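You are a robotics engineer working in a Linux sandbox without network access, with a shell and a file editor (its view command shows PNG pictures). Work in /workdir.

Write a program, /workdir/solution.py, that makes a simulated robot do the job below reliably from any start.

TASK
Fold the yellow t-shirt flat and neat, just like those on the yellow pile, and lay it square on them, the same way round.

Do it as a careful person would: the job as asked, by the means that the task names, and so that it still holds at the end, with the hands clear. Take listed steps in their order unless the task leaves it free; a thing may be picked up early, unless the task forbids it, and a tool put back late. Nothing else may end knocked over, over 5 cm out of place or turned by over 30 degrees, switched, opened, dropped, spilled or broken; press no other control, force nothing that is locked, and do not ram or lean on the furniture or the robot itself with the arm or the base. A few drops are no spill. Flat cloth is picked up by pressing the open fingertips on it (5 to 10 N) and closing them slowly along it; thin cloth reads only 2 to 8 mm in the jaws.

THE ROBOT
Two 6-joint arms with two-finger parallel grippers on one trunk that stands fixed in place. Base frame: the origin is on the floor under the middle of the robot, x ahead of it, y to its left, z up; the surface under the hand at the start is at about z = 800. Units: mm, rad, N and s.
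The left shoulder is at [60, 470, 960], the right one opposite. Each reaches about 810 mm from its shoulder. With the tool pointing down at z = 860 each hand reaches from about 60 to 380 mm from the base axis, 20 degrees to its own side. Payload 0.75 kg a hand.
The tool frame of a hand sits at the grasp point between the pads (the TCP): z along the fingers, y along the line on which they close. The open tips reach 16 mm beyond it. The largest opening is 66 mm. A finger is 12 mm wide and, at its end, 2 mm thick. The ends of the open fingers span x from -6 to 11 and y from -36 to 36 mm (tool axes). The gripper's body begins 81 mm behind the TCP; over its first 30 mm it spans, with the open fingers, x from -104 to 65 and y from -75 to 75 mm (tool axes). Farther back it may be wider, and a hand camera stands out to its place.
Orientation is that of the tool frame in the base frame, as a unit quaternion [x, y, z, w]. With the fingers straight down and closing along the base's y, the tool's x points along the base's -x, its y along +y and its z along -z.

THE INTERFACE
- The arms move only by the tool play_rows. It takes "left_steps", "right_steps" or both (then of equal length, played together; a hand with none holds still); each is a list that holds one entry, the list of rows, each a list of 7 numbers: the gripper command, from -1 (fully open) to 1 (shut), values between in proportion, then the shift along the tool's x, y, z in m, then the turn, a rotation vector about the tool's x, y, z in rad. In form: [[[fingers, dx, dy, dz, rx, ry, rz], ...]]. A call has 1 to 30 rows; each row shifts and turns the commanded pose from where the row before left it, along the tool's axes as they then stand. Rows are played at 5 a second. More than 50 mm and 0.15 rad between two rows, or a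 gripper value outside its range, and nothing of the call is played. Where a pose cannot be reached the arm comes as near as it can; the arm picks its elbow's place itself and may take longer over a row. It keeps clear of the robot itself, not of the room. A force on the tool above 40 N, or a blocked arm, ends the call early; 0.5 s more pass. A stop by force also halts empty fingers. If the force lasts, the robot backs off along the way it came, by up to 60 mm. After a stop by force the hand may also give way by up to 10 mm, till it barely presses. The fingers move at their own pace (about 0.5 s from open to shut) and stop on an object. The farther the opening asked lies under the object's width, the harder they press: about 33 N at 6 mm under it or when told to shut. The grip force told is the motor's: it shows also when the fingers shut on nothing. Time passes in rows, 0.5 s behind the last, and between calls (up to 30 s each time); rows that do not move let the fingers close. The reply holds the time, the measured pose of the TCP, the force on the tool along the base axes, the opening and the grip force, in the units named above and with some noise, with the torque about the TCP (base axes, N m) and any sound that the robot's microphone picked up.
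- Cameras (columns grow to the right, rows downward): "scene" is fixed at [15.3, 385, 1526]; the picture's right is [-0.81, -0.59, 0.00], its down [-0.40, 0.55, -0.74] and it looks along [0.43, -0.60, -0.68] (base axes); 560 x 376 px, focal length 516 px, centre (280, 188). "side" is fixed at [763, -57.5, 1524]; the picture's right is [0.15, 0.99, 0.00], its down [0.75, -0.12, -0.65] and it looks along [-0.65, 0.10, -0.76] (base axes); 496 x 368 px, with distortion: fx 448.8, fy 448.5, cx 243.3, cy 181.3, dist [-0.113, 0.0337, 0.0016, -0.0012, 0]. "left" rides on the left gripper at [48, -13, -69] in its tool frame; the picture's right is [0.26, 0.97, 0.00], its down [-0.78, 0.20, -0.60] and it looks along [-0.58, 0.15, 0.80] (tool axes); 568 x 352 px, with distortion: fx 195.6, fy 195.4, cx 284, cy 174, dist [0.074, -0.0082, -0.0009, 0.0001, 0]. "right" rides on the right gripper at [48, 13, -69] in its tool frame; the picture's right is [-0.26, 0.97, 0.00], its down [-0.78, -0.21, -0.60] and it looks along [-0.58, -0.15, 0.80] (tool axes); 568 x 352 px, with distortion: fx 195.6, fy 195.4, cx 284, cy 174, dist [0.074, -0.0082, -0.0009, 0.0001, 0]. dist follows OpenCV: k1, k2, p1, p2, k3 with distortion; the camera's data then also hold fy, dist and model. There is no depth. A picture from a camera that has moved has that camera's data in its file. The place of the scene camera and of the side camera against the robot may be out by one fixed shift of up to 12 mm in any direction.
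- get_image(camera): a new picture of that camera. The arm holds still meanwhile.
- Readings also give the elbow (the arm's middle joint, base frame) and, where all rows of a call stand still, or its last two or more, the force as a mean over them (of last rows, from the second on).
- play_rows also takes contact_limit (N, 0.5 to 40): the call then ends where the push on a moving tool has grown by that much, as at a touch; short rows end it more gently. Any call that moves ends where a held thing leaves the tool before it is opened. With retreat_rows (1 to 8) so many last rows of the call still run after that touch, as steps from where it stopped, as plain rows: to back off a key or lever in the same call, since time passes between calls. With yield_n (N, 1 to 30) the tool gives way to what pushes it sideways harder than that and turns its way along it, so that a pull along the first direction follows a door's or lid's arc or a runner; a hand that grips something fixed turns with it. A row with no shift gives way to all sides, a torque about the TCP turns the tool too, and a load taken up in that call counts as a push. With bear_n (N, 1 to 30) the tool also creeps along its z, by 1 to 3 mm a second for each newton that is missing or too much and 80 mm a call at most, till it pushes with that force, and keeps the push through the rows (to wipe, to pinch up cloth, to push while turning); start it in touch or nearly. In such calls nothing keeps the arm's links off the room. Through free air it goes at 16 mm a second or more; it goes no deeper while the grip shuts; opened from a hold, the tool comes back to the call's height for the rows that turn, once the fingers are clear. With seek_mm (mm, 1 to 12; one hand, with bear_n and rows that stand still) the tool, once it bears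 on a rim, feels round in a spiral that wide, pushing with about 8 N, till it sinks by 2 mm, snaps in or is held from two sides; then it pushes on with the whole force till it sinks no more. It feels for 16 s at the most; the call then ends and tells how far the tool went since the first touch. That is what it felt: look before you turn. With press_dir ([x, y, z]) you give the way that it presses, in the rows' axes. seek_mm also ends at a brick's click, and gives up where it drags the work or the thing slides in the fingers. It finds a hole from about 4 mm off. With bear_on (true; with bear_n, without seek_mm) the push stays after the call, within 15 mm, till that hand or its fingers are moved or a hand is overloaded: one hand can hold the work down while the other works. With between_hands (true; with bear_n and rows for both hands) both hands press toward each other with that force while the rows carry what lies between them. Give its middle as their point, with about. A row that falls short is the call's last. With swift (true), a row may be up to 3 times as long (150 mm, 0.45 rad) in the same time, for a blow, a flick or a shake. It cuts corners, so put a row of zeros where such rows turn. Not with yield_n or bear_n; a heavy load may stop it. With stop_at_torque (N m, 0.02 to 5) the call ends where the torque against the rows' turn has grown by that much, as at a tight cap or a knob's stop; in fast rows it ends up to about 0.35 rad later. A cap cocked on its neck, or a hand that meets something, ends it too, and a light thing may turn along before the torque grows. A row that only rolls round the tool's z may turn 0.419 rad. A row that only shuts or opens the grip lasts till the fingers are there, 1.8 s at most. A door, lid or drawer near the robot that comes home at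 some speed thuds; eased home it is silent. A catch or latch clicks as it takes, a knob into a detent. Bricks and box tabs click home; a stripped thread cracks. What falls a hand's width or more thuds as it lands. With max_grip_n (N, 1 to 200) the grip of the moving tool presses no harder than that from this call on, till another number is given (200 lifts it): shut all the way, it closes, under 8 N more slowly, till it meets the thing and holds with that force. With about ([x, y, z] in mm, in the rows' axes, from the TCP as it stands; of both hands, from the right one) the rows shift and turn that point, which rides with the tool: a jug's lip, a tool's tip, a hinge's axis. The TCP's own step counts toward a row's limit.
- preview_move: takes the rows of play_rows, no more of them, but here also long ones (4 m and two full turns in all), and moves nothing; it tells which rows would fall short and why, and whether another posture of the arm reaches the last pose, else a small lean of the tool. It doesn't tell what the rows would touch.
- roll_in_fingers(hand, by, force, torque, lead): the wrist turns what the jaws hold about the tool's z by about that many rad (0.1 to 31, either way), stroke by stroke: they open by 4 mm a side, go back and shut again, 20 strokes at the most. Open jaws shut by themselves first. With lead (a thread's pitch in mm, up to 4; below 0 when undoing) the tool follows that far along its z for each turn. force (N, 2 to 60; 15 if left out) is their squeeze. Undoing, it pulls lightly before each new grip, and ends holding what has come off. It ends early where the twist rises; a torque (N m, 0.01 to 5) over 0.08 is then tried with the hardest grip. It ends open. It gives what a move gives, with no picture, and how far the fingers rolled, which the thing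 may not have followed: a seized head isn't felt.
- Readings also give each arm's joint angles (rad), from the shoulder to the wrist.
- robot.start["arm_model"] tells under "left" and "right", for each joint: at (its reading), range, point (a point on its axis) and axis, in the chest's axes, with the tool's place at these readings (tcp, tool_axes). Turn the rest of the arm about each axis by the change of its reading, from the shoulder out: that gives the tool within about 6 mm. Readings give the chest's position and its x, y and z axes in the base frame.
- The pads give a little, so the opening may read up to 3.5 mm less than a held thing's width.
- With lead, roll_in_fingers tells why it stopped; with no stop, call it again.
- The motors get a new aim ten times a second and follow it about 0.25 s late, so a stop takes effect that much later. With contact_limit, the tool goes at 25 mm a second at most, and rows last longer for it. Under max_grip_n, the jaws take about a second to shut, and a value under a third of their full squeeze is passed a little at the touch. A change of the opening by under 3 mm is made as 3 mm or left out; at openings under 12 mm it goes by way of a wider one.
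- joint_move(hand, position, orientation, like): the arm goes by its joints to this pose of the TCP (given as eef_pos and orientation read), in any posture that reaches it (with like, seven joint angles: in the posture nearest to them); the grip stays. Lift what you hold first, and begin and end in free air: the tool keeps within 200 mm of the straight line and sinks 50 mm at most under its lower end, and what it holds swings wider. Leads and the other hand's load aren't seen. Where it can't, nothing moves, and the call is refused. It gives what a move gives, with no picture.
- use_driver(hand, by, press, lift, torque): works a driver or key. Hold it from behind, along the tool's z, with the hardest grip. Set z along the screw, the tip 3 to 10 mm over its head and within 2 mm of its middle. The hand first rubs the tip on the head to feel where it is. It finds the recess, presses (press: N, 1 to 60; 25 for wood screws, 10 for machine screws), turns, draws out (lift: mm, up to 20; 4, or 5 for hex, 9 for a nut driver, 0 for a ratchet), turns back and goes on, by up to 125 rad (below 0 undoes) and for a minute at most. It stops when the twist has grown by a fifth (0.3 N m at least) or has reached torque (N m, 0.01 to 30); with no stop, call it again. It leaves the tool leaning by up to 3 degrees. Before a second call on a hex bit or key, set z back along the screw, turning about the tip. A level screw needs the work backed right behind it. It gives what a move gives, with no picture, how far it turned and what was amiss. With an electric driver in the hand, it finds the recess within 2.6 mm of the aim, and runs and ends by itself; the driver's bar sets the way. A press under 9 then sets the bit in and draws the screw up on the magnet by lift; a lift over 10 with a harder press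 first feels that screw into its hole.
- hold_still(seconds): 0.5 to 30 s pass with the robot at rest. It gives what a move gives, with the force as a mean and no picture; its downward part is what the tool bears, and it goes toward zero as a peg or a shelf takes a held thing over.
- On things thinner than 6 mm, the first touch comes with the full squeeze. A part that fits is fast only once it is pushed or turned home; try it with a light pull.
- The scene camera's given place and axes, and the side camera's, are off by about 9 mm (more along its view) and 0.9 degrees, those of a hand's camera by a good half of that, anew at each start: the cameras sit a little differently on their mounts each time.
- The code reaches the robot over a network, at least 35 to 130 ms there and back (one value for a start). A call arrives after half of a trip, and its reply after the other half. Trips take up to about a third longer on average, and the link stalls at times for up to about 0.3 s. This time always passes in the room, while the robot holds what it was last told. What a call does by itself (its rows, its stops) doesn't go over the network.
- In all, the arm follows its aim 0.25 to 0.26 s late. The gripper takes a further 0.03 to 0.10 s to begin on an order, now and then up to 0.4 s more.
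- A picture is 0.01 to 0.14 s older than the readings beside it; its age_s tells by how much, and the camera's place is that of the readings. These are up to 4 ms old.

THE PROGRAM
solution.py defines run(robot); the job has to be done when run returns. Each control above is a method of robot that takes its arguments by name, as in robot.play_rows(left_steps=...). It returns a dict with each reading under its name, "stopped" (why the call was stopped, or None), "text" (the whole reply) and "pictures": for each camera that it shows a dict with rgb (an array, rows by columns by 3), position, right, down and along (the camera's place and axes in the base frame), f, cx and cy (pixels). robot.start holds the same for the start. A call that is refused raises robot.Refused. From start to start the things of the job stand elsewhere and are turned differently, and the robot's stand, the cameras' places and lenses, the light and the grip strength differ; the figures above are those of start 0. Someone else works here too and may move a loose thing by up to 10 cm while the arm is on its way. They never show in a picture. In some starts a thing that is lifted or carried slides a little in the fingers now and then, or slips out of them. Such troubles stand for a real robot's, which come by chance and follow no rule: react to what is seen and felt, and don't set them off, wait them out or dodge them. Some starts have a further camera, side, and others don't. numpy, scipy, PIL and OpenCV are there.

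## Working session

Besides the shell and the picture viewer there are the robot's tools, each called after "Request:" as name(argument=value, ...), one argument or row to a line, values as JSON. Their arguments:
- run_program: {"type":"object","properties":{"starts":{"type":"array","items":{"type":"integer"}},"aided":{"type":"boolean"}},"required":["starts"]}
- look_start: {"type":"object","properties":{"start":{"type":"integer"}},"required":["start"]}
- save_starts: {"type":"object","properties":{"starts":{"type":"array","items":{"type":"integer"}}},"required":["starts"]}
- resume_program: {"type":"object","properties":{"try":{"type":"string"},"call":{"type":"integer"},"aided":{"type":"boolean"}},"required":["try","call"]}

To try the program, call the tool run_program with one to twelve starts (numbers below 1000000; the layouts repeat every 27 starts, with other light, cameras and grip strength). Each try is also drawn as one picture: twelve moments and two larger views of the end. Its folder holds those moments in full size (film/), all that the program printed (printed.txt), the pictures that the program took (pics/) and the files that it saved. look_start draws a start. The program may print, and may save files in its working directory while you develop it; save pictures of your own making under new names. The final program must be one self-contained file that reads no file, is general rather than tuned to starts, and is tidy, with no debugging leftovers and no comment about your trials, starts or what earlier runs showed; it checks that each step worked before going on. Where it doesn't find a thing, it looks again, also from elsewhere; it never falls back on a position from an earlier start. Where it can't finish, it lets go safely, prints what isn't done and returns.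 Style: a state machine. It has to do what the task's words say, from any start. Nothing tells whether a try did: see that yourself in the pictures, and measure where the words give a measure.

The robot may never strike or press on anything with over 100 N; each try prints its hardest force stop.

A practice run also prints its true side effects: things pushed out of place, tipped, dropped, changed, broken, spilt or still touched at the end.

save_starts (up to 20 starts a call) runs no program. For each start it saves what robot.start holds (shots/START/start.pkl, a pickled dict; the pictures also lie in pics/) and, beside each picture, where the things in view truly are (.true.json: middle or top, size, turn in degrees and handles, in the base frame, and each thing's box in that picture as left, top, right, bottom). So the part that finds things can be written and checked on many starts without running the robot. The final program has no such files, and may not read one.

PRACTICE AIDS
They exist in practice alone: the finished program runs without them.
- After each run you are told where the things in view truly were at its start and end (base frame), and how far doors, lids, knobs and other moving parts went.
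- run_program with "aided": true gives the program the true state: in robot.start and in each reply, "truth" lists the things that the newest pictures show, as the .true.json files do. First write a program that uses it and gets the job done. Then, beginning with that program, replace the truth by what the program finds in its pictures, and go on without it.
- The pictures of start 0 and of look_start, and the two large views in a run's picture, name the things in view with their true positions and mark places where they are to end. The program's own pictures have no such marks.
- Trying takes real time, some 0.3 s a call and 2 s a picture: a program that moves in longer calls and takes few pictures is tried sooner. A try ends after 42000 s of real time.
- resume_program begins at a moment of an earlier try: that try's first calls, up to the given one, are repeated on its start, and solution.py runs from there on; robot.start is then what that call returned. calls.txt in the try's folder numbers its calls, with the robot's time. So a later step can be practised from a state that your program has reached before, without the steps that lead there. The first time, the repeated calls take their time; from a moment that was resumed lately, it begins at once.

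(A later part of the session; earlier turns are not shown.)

```bash
cd /workdir; cat tools/final.sh; cat tools/build.sh; wc -l src/*.py; cat src/e_job.py
```

```text
#!/bin/bash
cd /workdir; cat src/[a-y]_*.py | grep -v '^ *LOG(' > solution.py; python3 -m py_compile solution.py && grep -c -E 'LOG|VARIANT|PAR\(|open\(|pickle' solution.py; wc solution.py
#!/bin/bash
cd /workdir; cat src/[a-y]_*.py dev/hooks.py dev/$1.py > solution.py; python3 -m py_compile solution.py && echo built
  131 src/a_geom.py
  139 src/b_view.py
  296 src/c_sight.py
  497 src/d_arms.py
  651 src/e_job.py
 1714 total


# ---------------------------------------------------------------- the job

FOLDED_WIDTH, FOLDED_LENGTH = 215.0, 244.0
FLAP = (BODY_WIDTH - FOLDED_WIDTH) / 2
PILE_TOP = TABLE + 50
HEAP_AREA, FLAT_AREA = 70000.0, 175000.0
ALL_LAYERS = 4.1
TIME_LIMIT, REFOLDING_TIME, MOST_TROUBLES = 900.0, 290.0, 16

# Where the hands hold a side, in its own axes.
CORNER_HOLD, CUFF_HOLD = np.array([20.0, -26.0]), CUFF_TOP - (7.0, 29.0)
# Trailing a shirt that hangs by one end: how far the hand is to its own side, how high, and how it leans.
TRAIL = ((0, 575, 80), (90, 520, 65), (230, 400, 40), (360, 275, 15))
# Laying a shirt that hangs by one side; first the hem's hand, then the cuff's.
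# Lifting it and lowering it before the bench: how far the hands are beyond the bench's edge, and how high.
HOIST = (((130, 290), (150, 300)), ((40, 500), (40, 525)))
LOWER = (((-45, 480), (-45, 515)), ((-45, 150), (-45, 205)))
# Drawing it over the edge, then dropping that side or folding it in: how far the hands are beyond the fold, and how high.
DRAW = (((-280, 135), (-270, 200)), ((-50, 140), (25, 215)))
DROP = (((0, 75), (45, 140)), ((18, 32), (55, 90)))
TUCK = (((-2, 70), (38, 128)), ((3, 42), (5, 112)), ((-15, 36), (-55, 85)), ((-35, 26), (-102, 30)))
# Laying the folded shirt: the hands' distance from its fold and their height, as shares of its length, and how far it is over.
LAY = ((0.02, 0.97, 0.55), (0.28, 0.8, 0.66), (0.58, 0.55, 0.8), (0.82, 0.33, 0.93), (0.97, 0.18, 1.0))


def farthest_left(x):
    """How far to the left the right hand can hold cloth up."""
    return SHOULDER['right'][1] + np.sqrt(765.0 ** 2 - (x - SHOULDER['right'][0]) ** 2)


def skew_of(along):
    """How far a shirt is turned from lying across the bench with its collar to the right."""
    return wrap(heading(along) + 90)


def tip_grasp(patch, tip):
    way = patch.pointing(tip)
    return Grasp(tip - way * 32, way)


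class Job:
    """The state machine: each state is a method that returns the next one's name, or raises Trouble."""

    def __init__(self, robot):
        self.arms = Arms(robot)
        self.edge = None
        self.shirt = self.box = self.side = self.end = self.grasps = None
        self.board = self.home = self.pile = None
        self.holder, self.holds_end, self.hang = 'right', True, 1.0
        self.face_up = self.tucked = self.fetched = self.stacked = self.neat = False
        self.lays = self.crossings = self.troubles = 0
        self.failed, self.missed = None, []

    def run(self):
        state = 'calibrate'
        while state != 'done':
            state = self.step(state)

    def step(self, state):
        """Runs one state. An outline that is too odd to measure counts as a trouble too."""
        now = self.arms.reading['time_s']
        if state not in ('give_up', 'report') and not self.stacked and now > TIME_LIMIT:
            return 'give_up'
        print(f'{now:.0f} s: {state}')
        try:
            return getattr(self, state)()
        except (Trouble, IndexError, ValueError, cv2.error) as trouble:
            print(f'   {trouble}')
            self.arms.forget_queue()
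            self.failed, self.troubles = state, self.troubles + 1
            if state == 'give_up':
                return 'report'
            return 'recover' if self.troubles < MOST_TROUBLES else 'give_up'

    # ------------------------------------------------------------ looking

    def survey(self, thorough=False, height=TABLE + 4):
        """Looks at the work area, from a second place too where the shirt's outline is hidden."""
        views = []
        for stand in (mirrored(self.edge - 10, 135, 1165, 0, 3), mirrored(self.edge + 110, 200, 1115, -90, 5)):
            views += self.arms.views(stand)
            patches = self.shirt_patches(views)
            if patches and patches[0].hidden < 0.01 and not thorough:
                break
        return self.find_shirt(views, height)

    def circle(self, hand, place, z, count=3):
        """Views of a place from up to three sides."""
        side = SIDE[hand]
        stands = ((-110.0, 0.0, 0.0), (10.0, 75.0, -90.0), (10.0, -35.0, 80.0))[:count]
        return [self.arms.views({hand: placed(hand, min(place[0] + dx, 560.0), place[1] + side * dy, z, side * yaw)})[0]
                for dx, dy, yaw in stands]

    def shirt_patches(self, views, height=TABLE + 4):
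        """The cloth on the bench, leaving out the pile and what it hides."""
        pile = Box(self.board.point(0.0, -60.0), self.board.along, BOARD_LENGTH + 80, BOARD_WIDTH + 90)
        return Sight(views, Grid(self.edge - 40, self.edge + 540, -520, 460, 2.0), height).patches(outside=pile)

    def find_shirt(self, views, height=TABLE + 4):
        patches = self.shirt_patches(views, height)
        if not patches or patches[0].area > 1.2 * FLAT_AREA:
            raise Trouble('the shirt cannot be made out')
        self.shirt = patches[0]
        return self.shirt

    def locate_board(self, near):
        """Finds the board from above a place; where it does not show there, from more sides and farther up."""
        self.arms.to({'left': placed('left', self.edge + 20, 440, 1100)}, FAST)
        for height, count in ((1150.0, 1), (1170.0, 3), (1260.0, 3)):
            board, match = find_board(self.circle('right', near, height, count), self.grid_round(near))
            if match > 0.35:
                self.board = board
                return
        raise Trouble('the board with the pile is not in view')

    def grid_round(self, place):
        return Grid(self.edge - 140, 850, place[1] - 330, place[1] + 330, 2.0)

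    def find_pile(self, top=PILE_TOP - 6):
        """The outline of what lies on the board."""
        self.arms.to({'left': placed('left', self.edge + 20, 440, 1100)}, FAST)
        near = self.board.centre
        patches = Sight(self.circle('right', near, 1150.0), self.grid_round(near), top).patches()
        if not patches:
            raise Trouble('the pile is not in view')
        return min(patches, key=lambda patch: np.linalg.norm(patch.centre - near))

    # ------------------------------------------------------------ spreading the shirt

    def calibrate(self):
        """Looks over the bench from many sides: this tells the arms' offsets, the bench's edge, the pile and the shirt."""
        stands = [(310, 135, 1165, 0, 10), (420, 200, 1090, -90, 0), (420, 200, 1190, -165, 30),
                  (460, 160, 1000, -30, 0), (400, 240, 1060, 50, 0), (380, 560, 1090, 0, 0)]
        aside = 25 * (self.troubles % 3)
        views = [view for x, y, z, *turned in stands for view in self.arms.views(mirrored(x, y + aside, z + aside, *turned))]
        self.arms.calibration = Calibration()
        if self.arms.calibration.solve(views) < 300:
            raise Trouble('the pictures of the bench do not agree')
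        self.board, match = find_board(views, Grid(250, 850, -900, -250, 2.0))
        if match < 0.35:
            raise Trouble('the pile is not in view')
        self.edge = find_edge(views[:8])
        self.find_shirt(views)
        return 'pick_up'

    def handle(self):
        """Which hand picks the crumpled shirt up, and where: by an end if one is known, else by the flap that sticks out most."""
        shirt = self.shirt
        flaps = [(end, way) for end, way, _ in shirt.flaps()] + [(shirt.tip(way), way) for way in (-LEFT, -AHEAD, LEFT)]
        if self.end is not None:
            flaps.sort(key=lambda flap: np.linalg.norm(flap[0] - self.end) > 70)
        for end, way in flaps:
            grasp = Grasp(end - way * 40, way, span=60.0)
            fresh = all(np.linalg.norm(end - missed) > 40 for missed in self.missed)
            for hand in (self.holder, OTHER[self.holder]):
                if fresh and grasp.spot[0] > self.edge + 10 and pinch_options(hand, grasp):
                    self.missed.append(end)
                    self.holds_end |= self.end is not None and np.linalg.norm(end - self.end) <= 70
                    return hand, grasp
        self.missed = []
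        raise Trouble('no part of the shirt is within reach')

    def pick_up(self):
        """Pinches the shirt with one hand; a heap gets a look from near by first."""
        arms = self.arms
        if self.shirt.area < HEAP_AREA:
            looker = 'right' if self.shirt.centre[1] < 60 else 'left'
            arms.to(self.aside(OTHER[looker]), FAST)
            self.find_shirt(self.circle(looker, self.shirt.centre, 1070.0))
        self.holder, grasp = self.handle()
        arms.to(self.aside(OTHER[self.holder]), FAST)
        pinch(arms, {self.holder: grasp}, hover=60.0)
        arms.shift([self.holder], rise=150.0, speed=FAST)
        self.turn_flap(grasp)
        self.missed, self.end, self.hang = [], None, 1.0
        return 'trail'

    def aside(self, hand):
        return {hand: placed(hand, self.edge + 60, SIDE[hand] * 330, 1100)}

    def turn_flap(self, grasp):
        """Raises the holding hand over the middle of the bench, turned so that the end it holds points ahead and outward."""
        hand, x = self.holder, self.edge + 150
        yaw = comfortable(hand, (x, SIDE[hand] * 120), self.arms.goal[hand].yaw + SIDE[hand] * 40 - heading(grasp.way))
        self.arms.to({hand: placed(hand, x, SIDE[hand] * 60, 1180, yaw, 30, SHUT)}, FAST)

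    def trail(self):
        """Lets the shirt hang from one hand and trails its lowest tip out on the bench."""
        arms, hand, x = self.arms, self.holder, self.edge + 150
        yaw = comfortable(hand, (x, SIDE[hand] * 120), arms.goal[hand].yaw)
        poses = [{hand: placed(hand, x, SIDE[hand] * (aside * self.hang - 30), TABLE + height * self.hang, yaw, lean * self.hang, SHUT)}
                 for aside, height, lean in TRAIL]
        arms.to(self.aside(OTHER[hand]), FAST).to(poses[0], FAST).wait(2).play()
        check_hold(arms, [hand])
        for pose in poses[1:]:
            arms.to(pose, STEADY + 80)
        self.lays = self.crossings = 0
        return 'take_tail'

    def take_tail(self):
        """Pinches the trailing tip, which is one of the shirt's ends, with the other hand."""
        arms, holder, hand = self.arms, self.holder, OTHER[self.holder]
        views = self.circle(hand, (self.edge + 150, SIDE[hand] * 40), 1060.0, 2)
        check_hold(arms, [holder])
        tail = self.find_shirt(views)
        tip = tail.tip(LEFT * SIDE[hand])
        grasp = tip_grasp(tail, tip)
        if self.hang > 0.6 and (SIDE[hand] * tip[1] < -130 or not pinch_options(hand, grasp)):
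            self.hang *= 0.72
            return 'trail'
        pinch(arms, {hand: grasp})
        check_hold(arms, HANDS)
        arms.shift([hand], rise=60.0)
        if self.holds_end:
            self.holds_end = False
            return 'spread'
        arms.to({holder: arms.goal[holder].at((self.edge + 150, SIDE[holder] * 240), 1060.0)}).wait()
        arms.shift([holder], grip=OPEN).wait(2).shift([holder], LEFT * SIDE[holder] * 80, 60.0)
        self.holder, self.holds_end, self.hang = hand, True, 1.0
        self.turn_flap(grasp)
        return 'trail'

    def spread(self):
        """Draws the shirt taut between the hands and lays it away from the robot, easing off so that it does not snap back."""
        arms = self.arms
        board = max(self.board.point(ahead, BOARD_WIDTH / 2)[1] for ahead in (0.0, BOARD_LENGTH / 2))
        middle = np.clip(board + 325, -25.0, 0.0)

        def hold(ahead, height, half, slant=0.0):
            return {hand: placed(hand, self.edge + ahead + SIDE[hand] * slant, middle + SIDE[hand] * half, TABLE + height, 0, 10, SHUT)
                    for hand in HANDS}

        arms.to(hold(130, 310, 205), FAST)
        for half in np.arange(232.0, 290.0, 14.0):
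            arms.to(hold(90, 390, half), FAST).wait(2).play()
            check_hold(arms, HANDS)
            pull = (arms.force('right')[1] - arms.force('left')[1]) / 2
            if pull > 6.5:
                break
        half -= 4 * np.clip(pull - 4.0, 0.0, 6.0)
        nearer = 0.3 * max(self.edge - 270, 0.0)
        for ahead, height, slack in ((-35, 365, 0), (90, 255, 0), (245, 160, 4), (355, 32, 16)):
            arms.to(hold(ahead - nearer, height, half - slack, 18.0), STEADY + 60)
        let_go(arms, {hand: LEFT * SIDE[hand] for hand in HANDS}).play()
        return 'assess'

    def within_grasp(self, grasps):
        return all(grasp.spot[0] > self.edge + 8 and pinch_options(hand, grasp) for hand, grasp in grasps.items())

    def sides_seen(self):
        """The sides that show in the outline: whole ones, those beside the hem, and those of which only a near sleeve shows."""
        shirt = self.shirt
        whole = [side for side in find_sides(shirt, SIDE_LINE, ARMPIT) if side.misfit < 8]
        hem = find_sides(shirt, HEM_LINE, (180.0, 0.0))[0]
        sleeves = [side for side in find_sides(shirt, SLEEVE_LINE, COLLAR_END, SHOULDER_SLANT)
                   if side.misfit < 8 and np.ptp(shirt.outline[:, 1]) > 420 and side.place(CUFF_TOP)[0] < shirt.centre[0] - 80
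                   and abs(wrap(heading(side.along) + (140 if side.is_right else -140))) < 20]
        return whole, [hem, hem.opposite()] if hem.misfit < 9 else [], sleeves

    def crosswise(self, by_hem, sleeves):
        """Two ends to spread the shirt by, where it lies with its hem near or with its collar to the left."""
        for side in by_hem:
            if side.is_right and 45 < skew_of(side.along) < 135:
                yield {'left': self.side_grasps(side.opposite())['left'], 'right': self.side_grasps(side)['right']}
        for side in sleeves:
            if not side.is_right:
                yield {'left': tip_grasp(self.shirt, self.shirt.tip(direction(60))), 'right': self.side_grasps(side)['right']}

    def assess(self):
        """Looks how the shirt lies and picks the step that brings it on."""
        shirt = self.survey(thorough=self.tucked)
        tucked, self.tucked = self.tucked, False
        whole, by_hem, sleeves = self.sides_seen()
        self.grasps = next(filter(self.within_grasp, self.crosswise(by_hem, sleeves)), None)
        if self.grasps and self.crossings < 3:
            return 'cross'
        sides = whole + by_hem + sleeves
        handy = [side for side in sides if -100 < skew_of(side.along) < 120 and self.within_grasp(self.side_grasps(side))]
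        if handy:
            self.side = handy[0]
            self.face_up = shirt.print_near(self.side.place(PRINT), 55)[1] > 0.034
            LOG('   side', len(whole), len(by_hem), len(sleeves), np.round([self.side.misfit, skew_of(self.side.along), 1000 * shirt.print_near(self.side.place(PRINT), 55)[1]], 1))
< truncated lines 296-399 >
...D_WIDTH - 4)}
        spots = {hand: fold.local(spot) for hand, spot in pinch(arms, self.side_grasps(self.side)).items()}
        far = 540 + 0.6 * max(self.edge - 270, 0.0)
        hem = farthest_left(far - 186) - 106
        drawn = {hand: Pose(far + spots[hand][1], hem + spots['left'][0] - spots[hand][0], TABLE + 25 + 20 * (hand == 'right'),
                            arms.goal[hand].yaw - skew_of(fold.along), grip=SHUT) for hand in HANDS}
        arms.shift(HANDS, rise=32.0)
        arms.to(drawn, STEADY - 60).wait().play()
        check_hold(arms, HANDS)
        flap = {hand: -spots[hand][1] - widths[hand] for hand in HANDS}
        line = {hand: arms.actual(hand).x + flap[hand] for hand in HANDS}
        for share, height, lean in ((-0.5, 0.6, 0), (0.1, 0.75, -10), (0.65, 0.48, -25), (1.0, 0.0, -30)):
            arms.to({hand: drawn[hand]._replace(x=line[hand] + share * flap[hand], z=TABLE + 27 + height * flap[hand], lean_x=lean,
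                                                yaw=folded_over(drawn[hand], AHEAD) if share > 0 else drawn[hand].yaw)
                     for hand in HANDS}, STEADY, 2)
        arms.wait().play()
        check_hold(arms, HANDS)
        release_flap(arms, AHEAD).play()
        return 'check_strip'

    def is_square(self, length, slack, height):
        """Whether the shirt lies across the bench and fills a rectangle of this length and of the pile's width."""
        box = self.box = self.survey(True, height).box(-LEFT)
        LOG('   square', box.centre, np.round([skew_of(box.along), box.length, box.width, 100 * self.shirt.area / box.length / box.width], 1))
        return (abs(box.length - length) < slack and abs(box.width - FOLDED_WIDTH - 1) < 22
                and self.shirt.area > 0.85 * box.length * box.width and abs(skew_of(box.along)) < 20)

    def check_strip(self):
        return 'fold_half' if self.is_square(BODY_LENGTH, 30, TABLE + 7) else 'assess'

    def corner(self, way, across, inset):
        """The point of an end of the strip or pack that lies so far inside one of its sides."""
        side = self.shirt.end(across, self.box.centre + way * (self.box.length / 2 - 40))
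        return self.shirt.end(way, side - across * inset)

    def fold_half(self):
        """Lifts the hem by its corners, which draws the strip to the left, and lays it on the shoulders."""
        arms, way, far = self.arms, -self.box.along, left_of(self.box.along)
        spots = pinch(arms, {'left': Grasp(self.corner(way, far, 22.0) - way * 18, way, 0, 45.0, (0, 0), (6.0, 12.0), 6.0),
                             'right': Grasp(self.corner(way, -far, 28.0) - way * 19, way, 0, 45.0, (20, 40), meet=6.0)})
        middle, line = (spots['left'] + spots['right']) / 2, spots['left'] - spots['right']
        xs = {hand: middle[0] + SIDE[hand] * (np.linalg.norm(line) + 3) / 2 for hand in HANDS}
        held = {hand: arms.goal[hand]._replace(yaw=arms.goal[hand].yaw - heading(line)) for hand in HANDS}
        top = farthest_left(xs['right'])
        breadth = sum(self.shoulders(self.shirt, middle[0], across)[1] for across in (AHEAD, -AHEAD))

        def hold(y, height, share, lag=0.0, ahead=0.0):
            poses = {hand: pose.at((xs[hand] + ahead, y), TABLE + height, yaw=pose.yaw + min(share, 0.5) * (folded_over(pose, LEFT) - pose.yaw))
                     for hand, pose in held.items()}
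            forward, upward = direction(180 * share)
            return {**poses, 'left': poses['left'].moved(-LEFT * lag * forward, -lag * upward)}

        arms.shift(HANDS, rise=40.0)
        arms.to(hold((middle[1] + top) / 2, 170, 0.3)).to(hold(top, 315, 0.5)).wait().play()
        check_hold(arms, HANDS)
        for back, height, share in ((4, 260, 0.5), (70, 190, 0.6), (130, 135, 0.8)):
            arms.to(hold(top - back, height, share, 16.0), STEADY - 40)
        arms.wait().play()
        check_hold(arms, HANDS)
        collar, side = self.shoulders(self.look_under_hem(middle[0], top - 252), middle[0], AHEAD)
        ahead = side - breadth / 2 + 4
        ahead = np.clip(ahead, -40.0, 40.0) if abs(ahead) < 60 else 0.0
        LOG('   collar', collar, 'expected', top - 252, 'side', side, 'ahead', ahead)
        arms.to(hold(collar + 86, 88, 0.9, 12.0, ahead), SLOW + 40).to(hold(collar + 52, 52, 1.0, 4.0, ahead), SLOW).wait().play()
        check_hold(arms, HANDS)
        release_flap(arms, -LEFT).play()
        return 'check_pack'

    def look_under_hem(self, x, y):
        """The collar's end of the strip, seen past the hem that the hands hold."""
        patches = Sight([self.arms.view(hand) for hand in HANDS], Grid(x - 160, x + 190, y - 80, y + 100, 2.0), TABLE + 7).patches(1500.0)
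        if not patches:
            raise Trouble('the shoulders are not in view')
        return patches[0]

    @staticmethod
    def shoulders(patch, x, across):
        """The y of the collar's tips, and how far from an x the shoulder behind them reaches along a direction."""
        collar = patch.outline[:, 1].min()
        return collar, np.median(patch.profile(across, (x, collar), np.arange(32.0, 60.0, 4.0) * across[0]))

    def check_pack(self):
        if self.is_square(FOLDED_LENGTH + 10, 24, TABLE + 13):
            return 'fetch_pile'
        return 'clear_pile' if self.fetched else 'assess'

    # ------------------------------------------------------------ stacking

    def slide_board(self, goal, slack, leftmost=-60.0):
        """Pushes the board, looking after each push, until it lies at a goal (x, y, heading)."""
        for _ in range(8):
            push = plan_push(self.board, np.array(goal), slack, self.edge, leftmost)
            LOG('   board', self.board.centre, round(heading(self.board.along)), 'goal', np.array(goal), 'push', push and np.array(push[3:]), push and push.board())
            if push is None:
                return
            push_board(self.arms, push, self.edge)
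            self.locate_board(push.board()[:2])
        raise Trouble('the board with the pile does not go to its place')

    def slide_home(self):
        self.locate_board(self.board.centre)
        self.slide_board((*self.home.centre, heading(self.home.along)), (28.0, 28.0, 17.0))
        self.fetched = False

    def fetch_pile(self):
        """Slides the board with the pile to where both hands reach it."""
        self.locate_board(self.board.centre)
        if not self.fetched:
            self.home, self.fetched = self.board, True
        collar = self.shirt.outline[:, 1].min()
        y = collar - 40 - BOARD_WIDTH / 2
        x = np.clip(395 + 1.5 * (y + 205), self.edge + 50, max(self.edge + 50, 395))
        self.slide_board((x, y, 0.0), (20.0, 13.0, 10.0), collar - 25)
        self.pile = self.find_pile().box(self.board.along)
        return 'stack'

    def take_corner(self, hand, spot, askew):
        """Pinches a corner of the pack's open end, turned so far toward its side; once lifted, it has to be as thick as all layers."""
        arms, way = self.arms, direction(heading(self.box.along) - SIDE[hand] * askew)
        spot = pinch(arms, {hand: Grasp(spot, way, 0, 64.0, (0, 20 * (hand == 'right')), (8.0, 21.0), -7.0)})[hand]
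        arms.to({hand: arms.goal[hand].at(arms.goal[hand].place, TABLE + 32)}, SLOW).wait().play()
        if arms.opening(hand) < ALL_LAYERS:
            raise Trouble(f'the {hand} hand holds only the upper layers')
        return spot

    def stack(self):
        """Lifts the folded shirt by the corners of its open end and lays it on the pile, face up.

        A pinch pushes the lower layers in a little, so the left hand draws them taut before the right one takes hold.
        """
        arms, pack, pile, far = self.arms, self.box, self.pile, left_of(self.box.along)
        spots = {'left': self.corner(pack.along, -far, 40.0) - pack.along * 46, 'right': self.corner(pack.along, far, 38.0) - pack.along * 43}
        askew = {'left': np.interp(spots['left'][0] - self.edge, (40.0, 63.0), (30.0, 60.0)), 'right': 0.0}
        spots['left'] = self.take_corner('left', spots['left'], askew['left']) - far * askew['left'] / 4.4
        arms.to({'left': arms.goal['left'].at(spots['left'], TABLE + 26).leaning(far * 40 + pack.along * 13)}).play()
        spots['right'] = self.take_corner('right', spots['right'], askew['right'])
        middle, half = (spots['left'] + spots['right']) / 2, (spots['right'] - spots['left']) @ far / 2 + 8
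        hangs = {hand: pack.length / 2 + pack.local(spots[hand])[0] + 8 for hand in HANDS}
        hangs['left'] += (60 - askew['left']) / 3
        fold = pile.point(-FOLDED_LENGTH / 2 - 2, -pack.local(middle)[1] - 11)
        twist = wrap(heading(pile.along) - heading(-pack.along))

        def hold(place, z, turned, flipped, ahead=0.0, height=0.0):
            along, poses = direction(heading(-pack.along) + twist * turned), {}
            for hand in HANDS:
                inward = -SIDE[hand] * left_of(along)
                lean = inward * (12 + 0.6 * askew[hand]) + along * 60 * (0.5 - flipped)
                yaw = heading(along) - 90 + SIDE[hand] * askew[hand] * (2 * flipped - 1)
                poses[hand] = Pose(*(place - inward * half + along * ahead * hangs[hand]), z + height * hangs[hand], yaw, *lean, SHUT)
            return poses

        arms.to(hold(middle - pack.along * 45, TABLE, 0.1, 0.3, height=0.8))
        arms.to(hold(middle - pack.along * 45, PILE_TOP + 50, 0.3, 0.5, height=1.0))
        arms.to(hold(fold, PILE_TOP + 35, 1.0, 0.5, height=1.0), STEADY - 60).wait(2).play()
        check_hold(arms, HANDS)
        for ahead, height, flipped in LAY:
            arms.to(hold(fold, PILE_TOP, 1.0, flipped, ahead, height), SLOW + 20)
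        arms.wait().play()
        check_hold(arms, HANDS)
        away = {hand: -unit(arms.goal[hand].lean) for hand in HANDS}
        arms.to({hand: arms.goal[hand].moved(away[hand] * 8, grip=28.0) for hand in HANDS}).wait()
        arms.to({hand: arms.goal[hand].moved(away[hand] * 50, 16.0) for hand in HANDS}, SLOW)
        arms.to({hand: arms.goal[hand].moved(away[hand] * 15, 70.0) for hand in HANDS}).play()
        return 'inspect'

    def inspect(self):
        """Checks that the shirt shows its print and keeps to the pile's edges; if not, it is folded anew while there is time."""
        stack = self.find_pile(PILE_TOP + 10)
        over = self.pile.beyond(stack.outline).max()
        print(f'   the shirt reaches {over:.0f} mm over the edges of the pile')
        LOG('   inspect', round(over), stack.print_near(self.pile.point(-30.0), 70), self.pile, stack.box(self.pile.along))
        self.neat = over < 27 and stack.print_near(self.pile.point(-30.0), 70)[1] > 0.025
        self.stacked = self.neat or self.arms.reading['time_s'] > TIME_LIMIT - REFOLDING_TIME
        return 'put_back' if self.stacked else 'clear_pile'

    def put_back(self):
        """Slides the board to where it stood."""
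        self.slide_home()
        return 'report' if self.stacked else 'assess'

    def report(self):
        """Tells what is done and what is not."""
        if self.neat:
            print('The shirt lies folded on the pile.')
        else:
            print('Not done: the shirt does not lie neatly folded on the pile.')
        if self.fetched:
            print('Not done: the board with the pile is not back in its place.')
        return 'done'

    # ------------------------------------------------------------ when something went wrong

    def beside_pile(self):
        """Whether the shirt lies on the bench, clear of the board."""
        patches = self.shirt_patches(self.arms.views(mirrored(self.edge - 10, 135, 1165, 0, 3)))
        return bool(patches) and patches[0].area > 25000 and self.board.beyond(patches[0].outline).min() > 5

    def clear_pile(self):
        """Takes the shirt off the pile and the board, so that it can be folded anew."""
        stack = self.find_pile(PILE_TOP)
        if self.beside_pile():
            return 'put_back'
        beyond = self.board.beyond(stack.outline)
        end = stack.outline[np.argmax(beyond)]
        grasp = tip_grasp(stack, end)
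        if beyond.max() < 80 or end[0] < self.edge or not pinch_options('right', grasp):
            grasp = Grasp(stack.centre, LEFT, span=OPEN, meet=OPEN / 2, floor=PILE_TOP + 8)
        self.arms.to({'left': placed('left', self.edge + 20, 440, 1100)}, FAST)
        pinch(self.arms, {'right': grasp})
        self.arms.shift(['right'], rise=120.0).play()
        self.set_down(self.free_hands())
        return 'put_back'

    def free_hands(self):
        """Opens the hands and takes them aside, but for one that holds the shirt up; returns that one."""
        arms = self.arms
        raised = [hand for hand in HANDS if arms.goal[hand].grip == SHUT and arms.opening(hand) >= HELD
                  and arms.actual(hand).z > TABLE + 70]
        carrier = raised[-1] if raised else None
        empty = [hand for hand in HANDS if hand != carrier]
        arms.to({hand: arms.goal[hand].moved(rise=6.0, grip=max(arms.goal[hand].grip, 45.0)) for hand in empty}).wait(2)
        arms.to({hand: arms.goal[hand].moved(rise=max(1010 - arms.goal[hand].z, 0.0)) for hand in empty})
        arms.to({hand: placed(hand, 330, SIDE[hand] * 420, 1130) for hand in empty}, FAST)
        if carrier:
            arms.to({carrier: arms.goal[carrier].moved(rise=max(1250 - arms.goal[carrier].z, 0.0))}, FAST)
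        arms.play()
        return carrier

    def set_down(self, carrier):
        """Lays the shirt that a hand holds up in the work area and lets it go."""
        if carrier:
            x, y = 0.7 * self.edge + 245, 90.0 if self.fetched else 0.0
            yaw = comfortable(carrier, (x, y), self.arms.goal[carrier].yaw)
            self.arms.to({carrier: placed(carrier, x, y, 1320, yaw, 70, SHUT)}).wait(2)
            self.arms.to({carrier: placed(carrier, x, y - 20, TABLE + 110, yaw, 30, SHUT)})
            let_go(self.arms, {carrier: -outward(carrier, (x, y))}).play()

    def recover(self):
        """Frees the hands and goes on from what is to be seen."""
        carrier = self.free_hands()
        self.tucked = False
        if carrier and not self.fetched and self.failed not in ('trail', 'take_tail'):
            self.holder, self.holds_end, self.hang = carrier, True, 1.0
            return 'trail'
        self.set_down(carrier)
        if self.shirt is None:
            return 'calibrate'
        if not self.fetched:
            return 'assess'
        self.locate_board(self.board.centre)
        if self.stacked:
            return 'put_back'
        return 'check_pack' if self.beside_pile() else 'clear_pile'

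    def give_up(self):
        """Lets go and puts the board back."""
        self.set_down(self.free_hands())
        if self.fetched:
            self.slide_home()
        return 'report'


def run(robot):
    Job(robot).run()
```

```bash
cd /workdir; sed -n 292,402p src/e_job.py
```

```text
    def start_over(self, cuffs):
        """Picks the end to hang the shirt by: a cuff for the right hand, else the nearest tip, mostly a hem corner, for the left."""
        if cuffs:
            self.holder, self.end = 'right', min(cuffs, key=sum)
        elif self.shirt.area > HEAP_AREA:
            self.holder, self.end = 'left', self.shirt.tip(-AHEAD)
        else:
            self.holder, self.end = 'right', None
        return 'pick_up'

    def cross(self):
        """Takes the shirt by two ends that lie across from each other: hanging so, it shakes its collar out."""
        self.crossings += 1
        pinch(self.arms, self.grasps)
        self.arms.shift(HANDS, rise=70.0)
        return 'spread'

    def hem_corner(self, side):
        return self.shirt.tip(unit(side.out - 0.6 * side.along), side.origin, 170)

    def side_grasps(self, side):
        """How to take a side: the left hand by its hem corner, the right one by its cuff.

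        Where the side runs away from the robot, the hem lies folded on that corner; a shallow hold lets it fall open.
        """
        shirt, skew = self.shirt, skew_of(side.along)
        corner = self.hem_corner(side) + side.place(CORNER_HOLD + (0.0, 8.0 * (skew < -28))) - side.origin
        cuff = shirt.tip(unit(side.out + 0.22 * side.along), side.place(CUFF_TOP - (30, 0)), 100)
        way = shirt.pointing(cuff, 50.0)
        depth = np.clip((self.edge + 12 - cuff[0]) / max(-way[0], 0.1), 30, 55)
        return {'left': Grasp(corner, side.out, skew - 90, askew=(-90, 20) if side.is_right else (-20, 90)),
                'right': Grasp(cuff - way * depth, way, skew + (90 if skew < 45 else -90))}

    def lay_flat(self):
        """Hangs the shirt by one side and draws it over the bench's edge, which turns it over and smooths it.

        If it comes to lie face down, that side is folded in.
        """
        arms = self.arms
        self.lays += 1
        pinch(arms, self.side_grasps(self.side))
        yaws = {hand: arms.goal[hand].yaw - skew_of(self.side.along) for hand in HANDS}
        fold = min(self.edge + 376, 712.0)

        def move(rows, start, speed, lean=20.0, middle=-5.0, taut=4.0):
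            for row in rows:
                half = np.sqrt(np.sum((CUFF_HOLD - CORNER_HOLD) ** 2) - np.sum(np.subtract(*row) ** 2)) / 2 + taut
                places = {hand: (start + beyond, middle + SIDE[hand] * half, TABLE + height) for hand, (beyond, height) in zip(HANDS, row)}
                arms.to({hand: Pose(*place, comfortable(hand, place, yaws[hand]), lean, 0.0, SHUT) for hand, place in places.items()}, speed, 2)
            arms.wait().play()
            check_hold(arms, HANDS)

        arms.shift(HANDS, rise=70.0)
        move(HOIST, self.edge, FAST, middle=20.0, taut=0.0)
        move(LOWER, self.edge, STEADY + 60, middle=20.0)
        move(DRAW, fold, STEADY + 60)
        if self.face_up:
            move(TUCK, fold, STEADY, 30.0, middle=-13.0, taut=1.0)
        else:
            move(DROP, fold, STEADY, 30.0)
        release_flap(arms, -AHEAD if self.face_up else AHEAD).play()
        self.tucked = self.face_up
        return 'assess'

    # ------------------------------------------------------------ folding

    def far_fold(self):
        """The far fold as a side: its end at the hem and its direction; its misfit tells how crooked it is."""
        side, along = self.side, np.arange(30.0, 410.0, 10.0)
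        depth = self.shirt.profile(-side.out, side.origin, along * (left_of(-side.out) @ side.along))
        slope, level = np.polyfit(along, depth, 1)
        way = unit(side.along - slope * side.out)
        return Side(side.place((0.0, -level)), way, left_of(way), np.abs(depth - level - slope * along).max())

    def neck_inset(self, fold):
        """How far the neck is from the far fold, and how far the outline there is from a collar's."""
        neck, misfit = find_neck(self.shirt, fold.along, fold.place((380.0, -FOLDED_WIDTH / 2)))
        return -fold.local(neck)[1], misfit

    def lies_smooth(self):
        """Whether the outline is that of a flat shirt whose far side is folded in as far as it should be."""
        fold = self.far_fold()
        inset, collar = self.neck_inset(fold)
        depths = -fold.local(self.side.place([(0.0, 0.0), ARMPIT]))[:, 1]
        hem = self.shirt.profile(-fold.along, fold.place((60.0, 0.0)), np.arange(15.0, depths[0] - 12, 5.0))
        slant = np.ptp(hem) if len(hem) else np.inf
        corner = np.linalg.norm(self.shirt.outline - self.side.origin, axis=1).min()
        LOG('   smooth', np.round([self.side.misfit, skew_of(fold.along), fold.misfit, inset, collar, *depths, slant, corner, self.shirt.box(fold.along).length], 1))
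        return (abs(skew_of(fold.along)) < 25 and fold.misfit < 16 and collar < 5 and abs(inset - FOLDED_WIDTH / 2 - 3) < 22
                and np.abs(depths - BODY_WIDTH + FLAP).max() < 36 and slant < 28 and corner < 22)

    def fold_near(self):
        """Draws the shirt nearer and square to the bench, and folds the near side in."""
        arms, fold = self.arms, self.far_fold()
        widths = {'left': np.clip(-fold.local(self.side.origin)[1] - FLAP, FOLDED_WIDTH - 21, FOLDED_WIDTH - 1),
                  'right': np.clip(2 * self.neck_inset(fold)[0], FOLDED_WIDTH - 9, FOLDED_WIDTH - 4)}
        spots = {hand: fold.local(spot) for hand, spot in pinch(arms, self.side_grasps(self.side)).items()}
        far = 540 + 0.6 * max(self.edge - 270, 0.0)
        hem = farthest_left(far - 186) - 106
        drawn = {hand: Pose(far + spots[hand][1], hem + spots['left'][0] - spots[hand][0], TABLE + 25 + 20 * (hand == 'right'),
                            arms.goal[hand].yaw - skew_of(fold.along), grip=SHUT) for hand in HANDS}
        arms.shift(HANDS, rise=32.0)
        arms.to(drawn, STEADY - 60).wait().play()
        check_hold(arms, HANDS)
        flap = {hand: -spots[hand][1] - widths[hand] for hand in HANDS}
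        line = {hand: arms.actual(hand).x + flap[hand] for hand in HANDS}
        for share, height, lean in ((-0.5, 0.6, 0), (0.1, 0.75, -10), (0.65, 0.48, -25), (1.0, 0.0, -30)):
            arms.to({hand: drawn[hand]._replace(x=line[hand] + share * flap[hand], z=TABLE + 27 + height * flap[hand], lean_x=lean,
                                                yaw=folded_over(drawn[hand], AHEAD) if share > 0 else drawn[hand].yaw)
                     for hand in HANDS}, STEADY, 2)
```

```bash
cd /workdir; cat src/a_geom.py src/b_view.py
```

```text
"""Folds the yellow t-shirt and lays it on the yellow pile.

The shirt is hung up by its ends until it lies spread out, then laid face down with one side folded in. The other side
and the hem are folded over. The board with the pile is slid to where both hands reach it, the shirt is laid on top,
and the board is slid back. After each step the cameras tell which one comes next.

Lengths are in mm, angles in degrees unless a name says otherwise; all places are in the base frame.
"""
from typing import NamedTuple

import cv2
import numpy as np
from scipy.spatial import cKDTree
from scipy.spatial.transform import Rotation

TABLE = 800.0
HANDS = ('left', 'right')
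OTHER = {'left': 'right', 'right': 'left'}
SIDE = {'left': 1.0, 'right': -1.0}
SHOULDER = {'left': np.array([60.0, 470.0, 960.0]), 'right': np.array([60.0, -470.0, 960.0])}
UPPER_ARM, FOREARM, HAND, CRANK = 305.9, 300.0, 200.0, 0.196
JOINT_LOW = np.array([-3.0, -1.81, 0.42, -2.87, -1.8, -2.87])
JOINT_HIGH = np.array([3.0, 1.2, 3.05, 2.87, 2.17, 2.87])
UP = np.array([0.0, 0.0, 1.0])
AHEAD, LEFT = np.array([1.0, 0.0]), np.array([0.0, 1.0])


# ---------------------------------------------------------------- geometry

def unit(v):
    return np.asarray(v, float) / max(np.linalg.norm(v), 1e-9)


def heading(v):
    return float(np.degrees(np.arctan2(v[1], v[0])))


def direction(angle):
    return np.array([np.cos(np.radians(angle)), np.sin(np.radians(angle))])


def left_of(v):
    return np.array([-v[1], v[0]])


def wrap(angle, period=360.0):
    return (angle + period / 2) % period - period / 2


def turn(vector):
    return Rotation.from_rotvec(np.radians(vector)).as_matrix()


def tool_axes(yaw, lean=0.0, toward=0.0):
    """Fingers down and closing along y, turned by yaw, then leaning their tips toward a heading."""
    x, y = direction(toward)
    return turn([y * lean, -x * lean, 0.0]) @ turn(UP * yaw) @ np.diag([-1.0, 1.0, -1.0])


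def joint_angles(hand, place, axes):
    """Waist, shoulder, elbow, roll, pitch and turn (rad) for a tool pose; None if it is too far."""
    wrist = place - HAND * axes[:, 2] - SHOULDER[hand]
    waist, out = np.arctan2(wrist[1], wrist[0]), np.hypot(wrist[0], wrist[1])
    cosine = (wrist @ wrist - UPPER_ARM ** 2 - FOREARM ** 2) / (2 * UPPER_ARM * FOREARM)
    if abs(cosine) > 1:
        return None
    elbow = np.arccos(cosine)
    shoulder = np.arctan2(out, wrist[2]) - np.arctan2(FOREARM * np.sin(elbow), UPPER_ARM + FOREARM * cosine)
    m = Rotation.from_euler('ZY', [waist, shoulder + elbow]).as_matrix().T @ axes
    roll, pitch, spin = np.arctan2(m[1, 2], m[0, 2]), np.arccos(np.clip(m[2, 2], -1, 1)), np.arctan2(m[2, 1], -m[2, 0])
    if abs(roll) > np.pi / 2 + 0.6:
        roll, pitch, spin = roll - np.sign(roll) * np.pi, -pitch, spin - np.sign(spin) * np.pi
    return np.array([waist, shoulder - CRANK, elbow + CRANK, roll, pitch, spin])


def joint_margin(hand, place, axes):
    q = joint_angles(hand, place, axes)
    return -1.0 if q is None else float(np.minimum(q - JOINT_LOW, JOINT_HIGH - q).min())


def joint_lines(hand, place, axes):
    """The direction of each joint's axis and a point on it."""
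    q = joint_angles(hand, place, axes)
    if q is None:
        return np.zeros((6, 3)), np.zeros((6, 3))
    out = np.array([np.cos(q[0]), np.sin(q[0]), 0.0])
    across, base = np.cross(UP, out), SHOULDER[hand]
    elbow = base + UPPER_ARM * (out * np.sin(q[1] + CRANK) + UP * np.cos(q[1] + CRANK))
    fore = out * np.sin(q[1] + q[2]) + UP * np.cos(q[1] + q[2])
    wrist = elbow + FOREARM * fore
    pitch = Rotation.from_rotvec(fore * q[3]).apply(across)
    return np.array([UP, across, across, fore, pitch, axes[:, 2]]), np.array([base, base, elbow, wrist, wrist, wrist])


def displaced(lines, offsets, place):
    """Where joint offsets (degrees) carry a point of the hand, and how they turn the hand."""
    rotation = np.eye(3)
    for step, point in zip(turn(lines[0] * offsets[:, None])[::-1], lines[1][::-1]):
        place, rotation = point + step @ (place - point), step @ rotation
    return place, rotation


class Grid:
    """A raster on a level plane: rows run from far to near, columns from left to right."""

    def __init__(self, near, far, right, left, step):
        self.origin, self.step = np.array([far, left], float), step
        self.shape = (int((far - near) / step), int((left - right) / step))
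        self.places = self.place(np.stack(np.indices(self.shape)[::-1], -1))

    def place(self, pixel):
        return self.origin - np.asarray(pixel, float)[..., ::-1] * self.step

    def pixel(self, place):
        return ((self.origin - np.asarray(place, float)[..., :2]) / self.step)[..., ::-1]

    def read(self, image, place):
        u, v = np.moveaxis(np.rint(self.pixel(place)).astype(int), -1, 0)
        return image[np.clip(v, 0, self.shape[0] - 1), np.clip(u, 0, self.shape[1] - 1)]

    def fill(self, polygon):
        image = np.zeros(self.shape, np.uint8)
        return cv2.fillPoly(image, [np.rint(self.pixel(polygon) * 8).astype(np.int32)], 1, shift=3) > 0


def disc(radius):
    return cv2.getStructuringElement(cv2.MORPH_ELLIPSE, (2 * int(radius) + 1,) * 2)


def morph(mask, operation, radius):
    return cv2.morphologyEx(mask.astype(np.uint8), operation, disc(radius)) > 0


# ---------------------------------------------------------------- cameras

class View:
    """A picture from a hand's camera, with the pose that the motors told for it."""

    def __init__(self, hand, picture, place, axes):
        self.hand, self.picture, self.tool = hand, picture, axes
        self.lines = joint_lines(hand, place, axes)
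        self.told = np.array(picture['position'], float), np.column_stack([picture[k] for k in ('right', 'down', 'along')])
        self.position, self.axes = self.told
        self.rgb = np.asarray(picture['rgb'], np.float32)

    def pose(self, errors):
        """The camera's pose under six joint offsets and the turn and shift of its mount."""
        position, rotation = displaced(self.lines, errors[:6], self.told[0] + self.tool @ errors[9:])
        return position, rotation @ turn(self.tool @ errors[6:9]) @ self.told[1]

    def project(self, points):
        x, y, z = np.moveaxis((points - self.position) @ self.axes, -1, 0)
        x, y = x / np.maximum(z, 1e-3), y / np.maximum(z, 1e-3)
        seen = (z > 1) & (x * x + y * y < 3.2)
        r2 = np.minimum(x * x + y * y, 4.0)
        k1, k2, p1, p2, k3 = self.picture.get('dist', np.zeros(5))
        k = 1 + r2 * (k1 + r2 * (k2 + r2 * k3))
        x, y = x * k + 2 * p1 * x * y + p2 * (r2 + 2 * x * x), y * k + p1 * (r2 + 2 * y * y) + 2 * p2 * x * y
        u = self.picture['cx'] + self.picture['f'] * x
        v = self.picture['cy'] + self.picture.get('fy', self.picture['f']) * y
        return u, v, seen & (u >= 1) & (u <= self.rgb.shape[1] - 2) & (v >= 1) & (v <= self.rgb.shape[0] - 2)

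    def flatten(self, image, grid, height=TABLE):
        """The image as it falls on a level plane, and where it does."""
        u, v, seen = self.project(np.dstack([grid.places, np.full(grid.shape, height)]))
        u, v = (np.where(seen, w, -9).astype(np.float32) for w in (u, v))
        return cv2.remap(image.astype(np.float32), u, v, cv2.INTER_LINEAR), seen

    def rays(self, places, height=TABLE):
        return (np.column_stack([places, np.full(len(places), height)]) - self.position) @ self.axes


def landing(position, axes, rays, height=TABLE):
    rays = rays @ axes.T
    return position[:2] + rays[:, :2] * (height - position[2]) / rays[:, 2:]


class Calibration:
    """The offsets of each arm's joints and camera, found by making pictures of the bench agree."""

    SPREAD = np.array([1.0, 0.5, 0.5, 2.2, 1.8, 2.5, 0.35, 0.35, 0.35, 3.0, 3.0, 3.0])
    GRID = Grid(250, 830, -800, 480, 2.5)
    PATCH = 13

    def __init__(self):
        self.errors = {hand: np.zeros(12) for hand in HANDS}

    def correct(self, view):
        view.position, view.axes = view.pose(self.errors[view.hand])
        return view

    def true_pose(self, hand, place, axes):
        place, rotation = displaced(joint_lines(hand, place, axes), self.errors[hand][:6], place)
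        return place, rotation @ axes

    def motor_pose(self, hand, place, axes):
        place, rotation = displaced(joint_lines(hand, place, axes), -self.errors[hand][:6], place)
        return place, rotation @ axes

    def texture(self, view):
        """The bench's grain and marks seen from above, without cloth and fingers."""
        smooth = cv2.GaussianBlur(view.rgb, (0, 0), 1.5) + 2
        foreign = (smooth[..., 2] < 0.53 * smooth[..., 1]) | (smooth.max(-1) < 70)
        foreign = morph(morph(foreign, cv2.MORPH_OPEN, 3), cv2.MORPH_DILATE, 6)
        tone = np.log(view.rgb[..., 1] + 5) + np.log(view.rgb[..., 2] + 5)
        flat, seen = view.flatten(np.dstack([tone, foreign]), self.GRID)
        steep = np.linalg.norm(self.GRID.places - view.position[:2], axis=-1) < 1.7 * (view.position[2] - TABLE)
        good = (seen & steep & (flat[..., 1] < 0.01)).astype(np.float32)
        fine, coarse = (cv2.GaussianBlur(flat[..., 0] * good, (0, 0), s) / (cv2.GaussianBlur(good, (0, 0), s) + 1e-6)
                        for s in (1.0, 5.0))
        image = (np.tanh((fine - coarse) / 0.15) * good).astype(np.float32)
        inner = cv2.erode(good, np.ones((self.PATCH + 6,) * 2), borderValue=0).astype(np.uint8)
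        marks = cv2.goodFeaturesToTrack(image, 50, 0.01, 11, mask=inner, blockSize=9)
        return image, inner, np.zeros((0, 2), int) if marks is None else marks[:, 0].astype(int)

    def match(self, first, second, reach):
        """Rows of (pixel in the first, pixel in the second, sharpness along both axes)."""
        half, rows = self.PATCH, []
        source, target = np.pad(first[0], half), np.pad(second[0], half + reach)
        for u, v in first[2]:
            if not second[1][v, u]:
                continue
            score = cv2.matchTemplate(target[v:v + 2 * (half + reach) + 1, u:u + 2 * (half + reach) + 1],
                                      source[v:v + 2 * half + 1, u:u + 2 * half + 1], cv2.TM_CCOEFF_NORMED)
            _, best, _, (i, j) = cv2.minMaxLoc(score)
            if best < 0.6 or min(i, j) == 0 or max(i, j) == 2 * reach:
                continue
            before, after = np.array([score[j, i - 1], score[j - 1, i]]), np.array([score[j, i + 1], score[j + 1, i]])
            bend = 2 * best - before - after + 1e-5
            found = np.array([u + i - reach, v + j - reach]) + (after - before) / (2 * bend)
            rows.append([u, v, *found, *np.sqrt(np.minimum(bend, 0.08) / (1.1 - best))])
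        return np.array(rows).reshape(-1, 6)

    def solve(self, views):
        """Fits the offsets; returns how many marks agree afterwards."""
        agreed = 0
        for reach, scales in ((24, (15, 6, 3)), (10, (4, 2)), (4, (1.5,))):
            textures = [self.texture(self.correct(view)) for view in views]
            links = []
            for a, b in np.ndindex(len(views), len(views)):
                rows = self.match(textures[a], textures[b], reach) if a != b else []
                if len(rows):
                    links.append((a, b, views[a].rays(self.GRID.place(rows[:, :2])),
                                  views[b].rays(self.GRID.place(rows[:, 2:4])), rows[:, :3:-1]))
            if not links:
                return 0
            for scale in scales:
                agreed = self.adjust(views, links, scale)
        for view in views:
            self.correct(view)
        return agreed

    def adjust(self, views, links, scale):
        spread = np.tile(self.SPREAD, 2)

        def gaps(x):
            poses = [view.pose(x.reshape(2, 12)[HANDS.index(view.hand)]) for view in views]
            return np.vstack([(landing(*poses[a], p) - landing(*poses[b], q)) * w for a, b, p, q, w in links])

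        x = np.concatenate([self.errors[hand] for hand in HANDS])
        gap = gaps(x)
        slope = np.stack([(gaps(x + 0.01 * step) - gap) / 0.01 for step in np.eye(24)], -1)
        change = np.zeros(24)
        for _ in range(12):
            miss = np.linalg.norm(gap + slope @ change, axis=1)
            weight = 1 / (1 + (miss / scale) ** 2) / (3 * scale)
            change = np.linalg.lstsq(np.vstack([(slope * weight[:, None, None]).reshape(-1, 24), np.diag(1 / spread)]),
                                     np.concatenate([-(gap * weight[:, None]).ravel(), -x / spread]), rcond=None)[0]
        self.errors = dict(zip(HANDS, (x + change).reshape(2, 12)))
        return int((miss < 1.5).sum())
```

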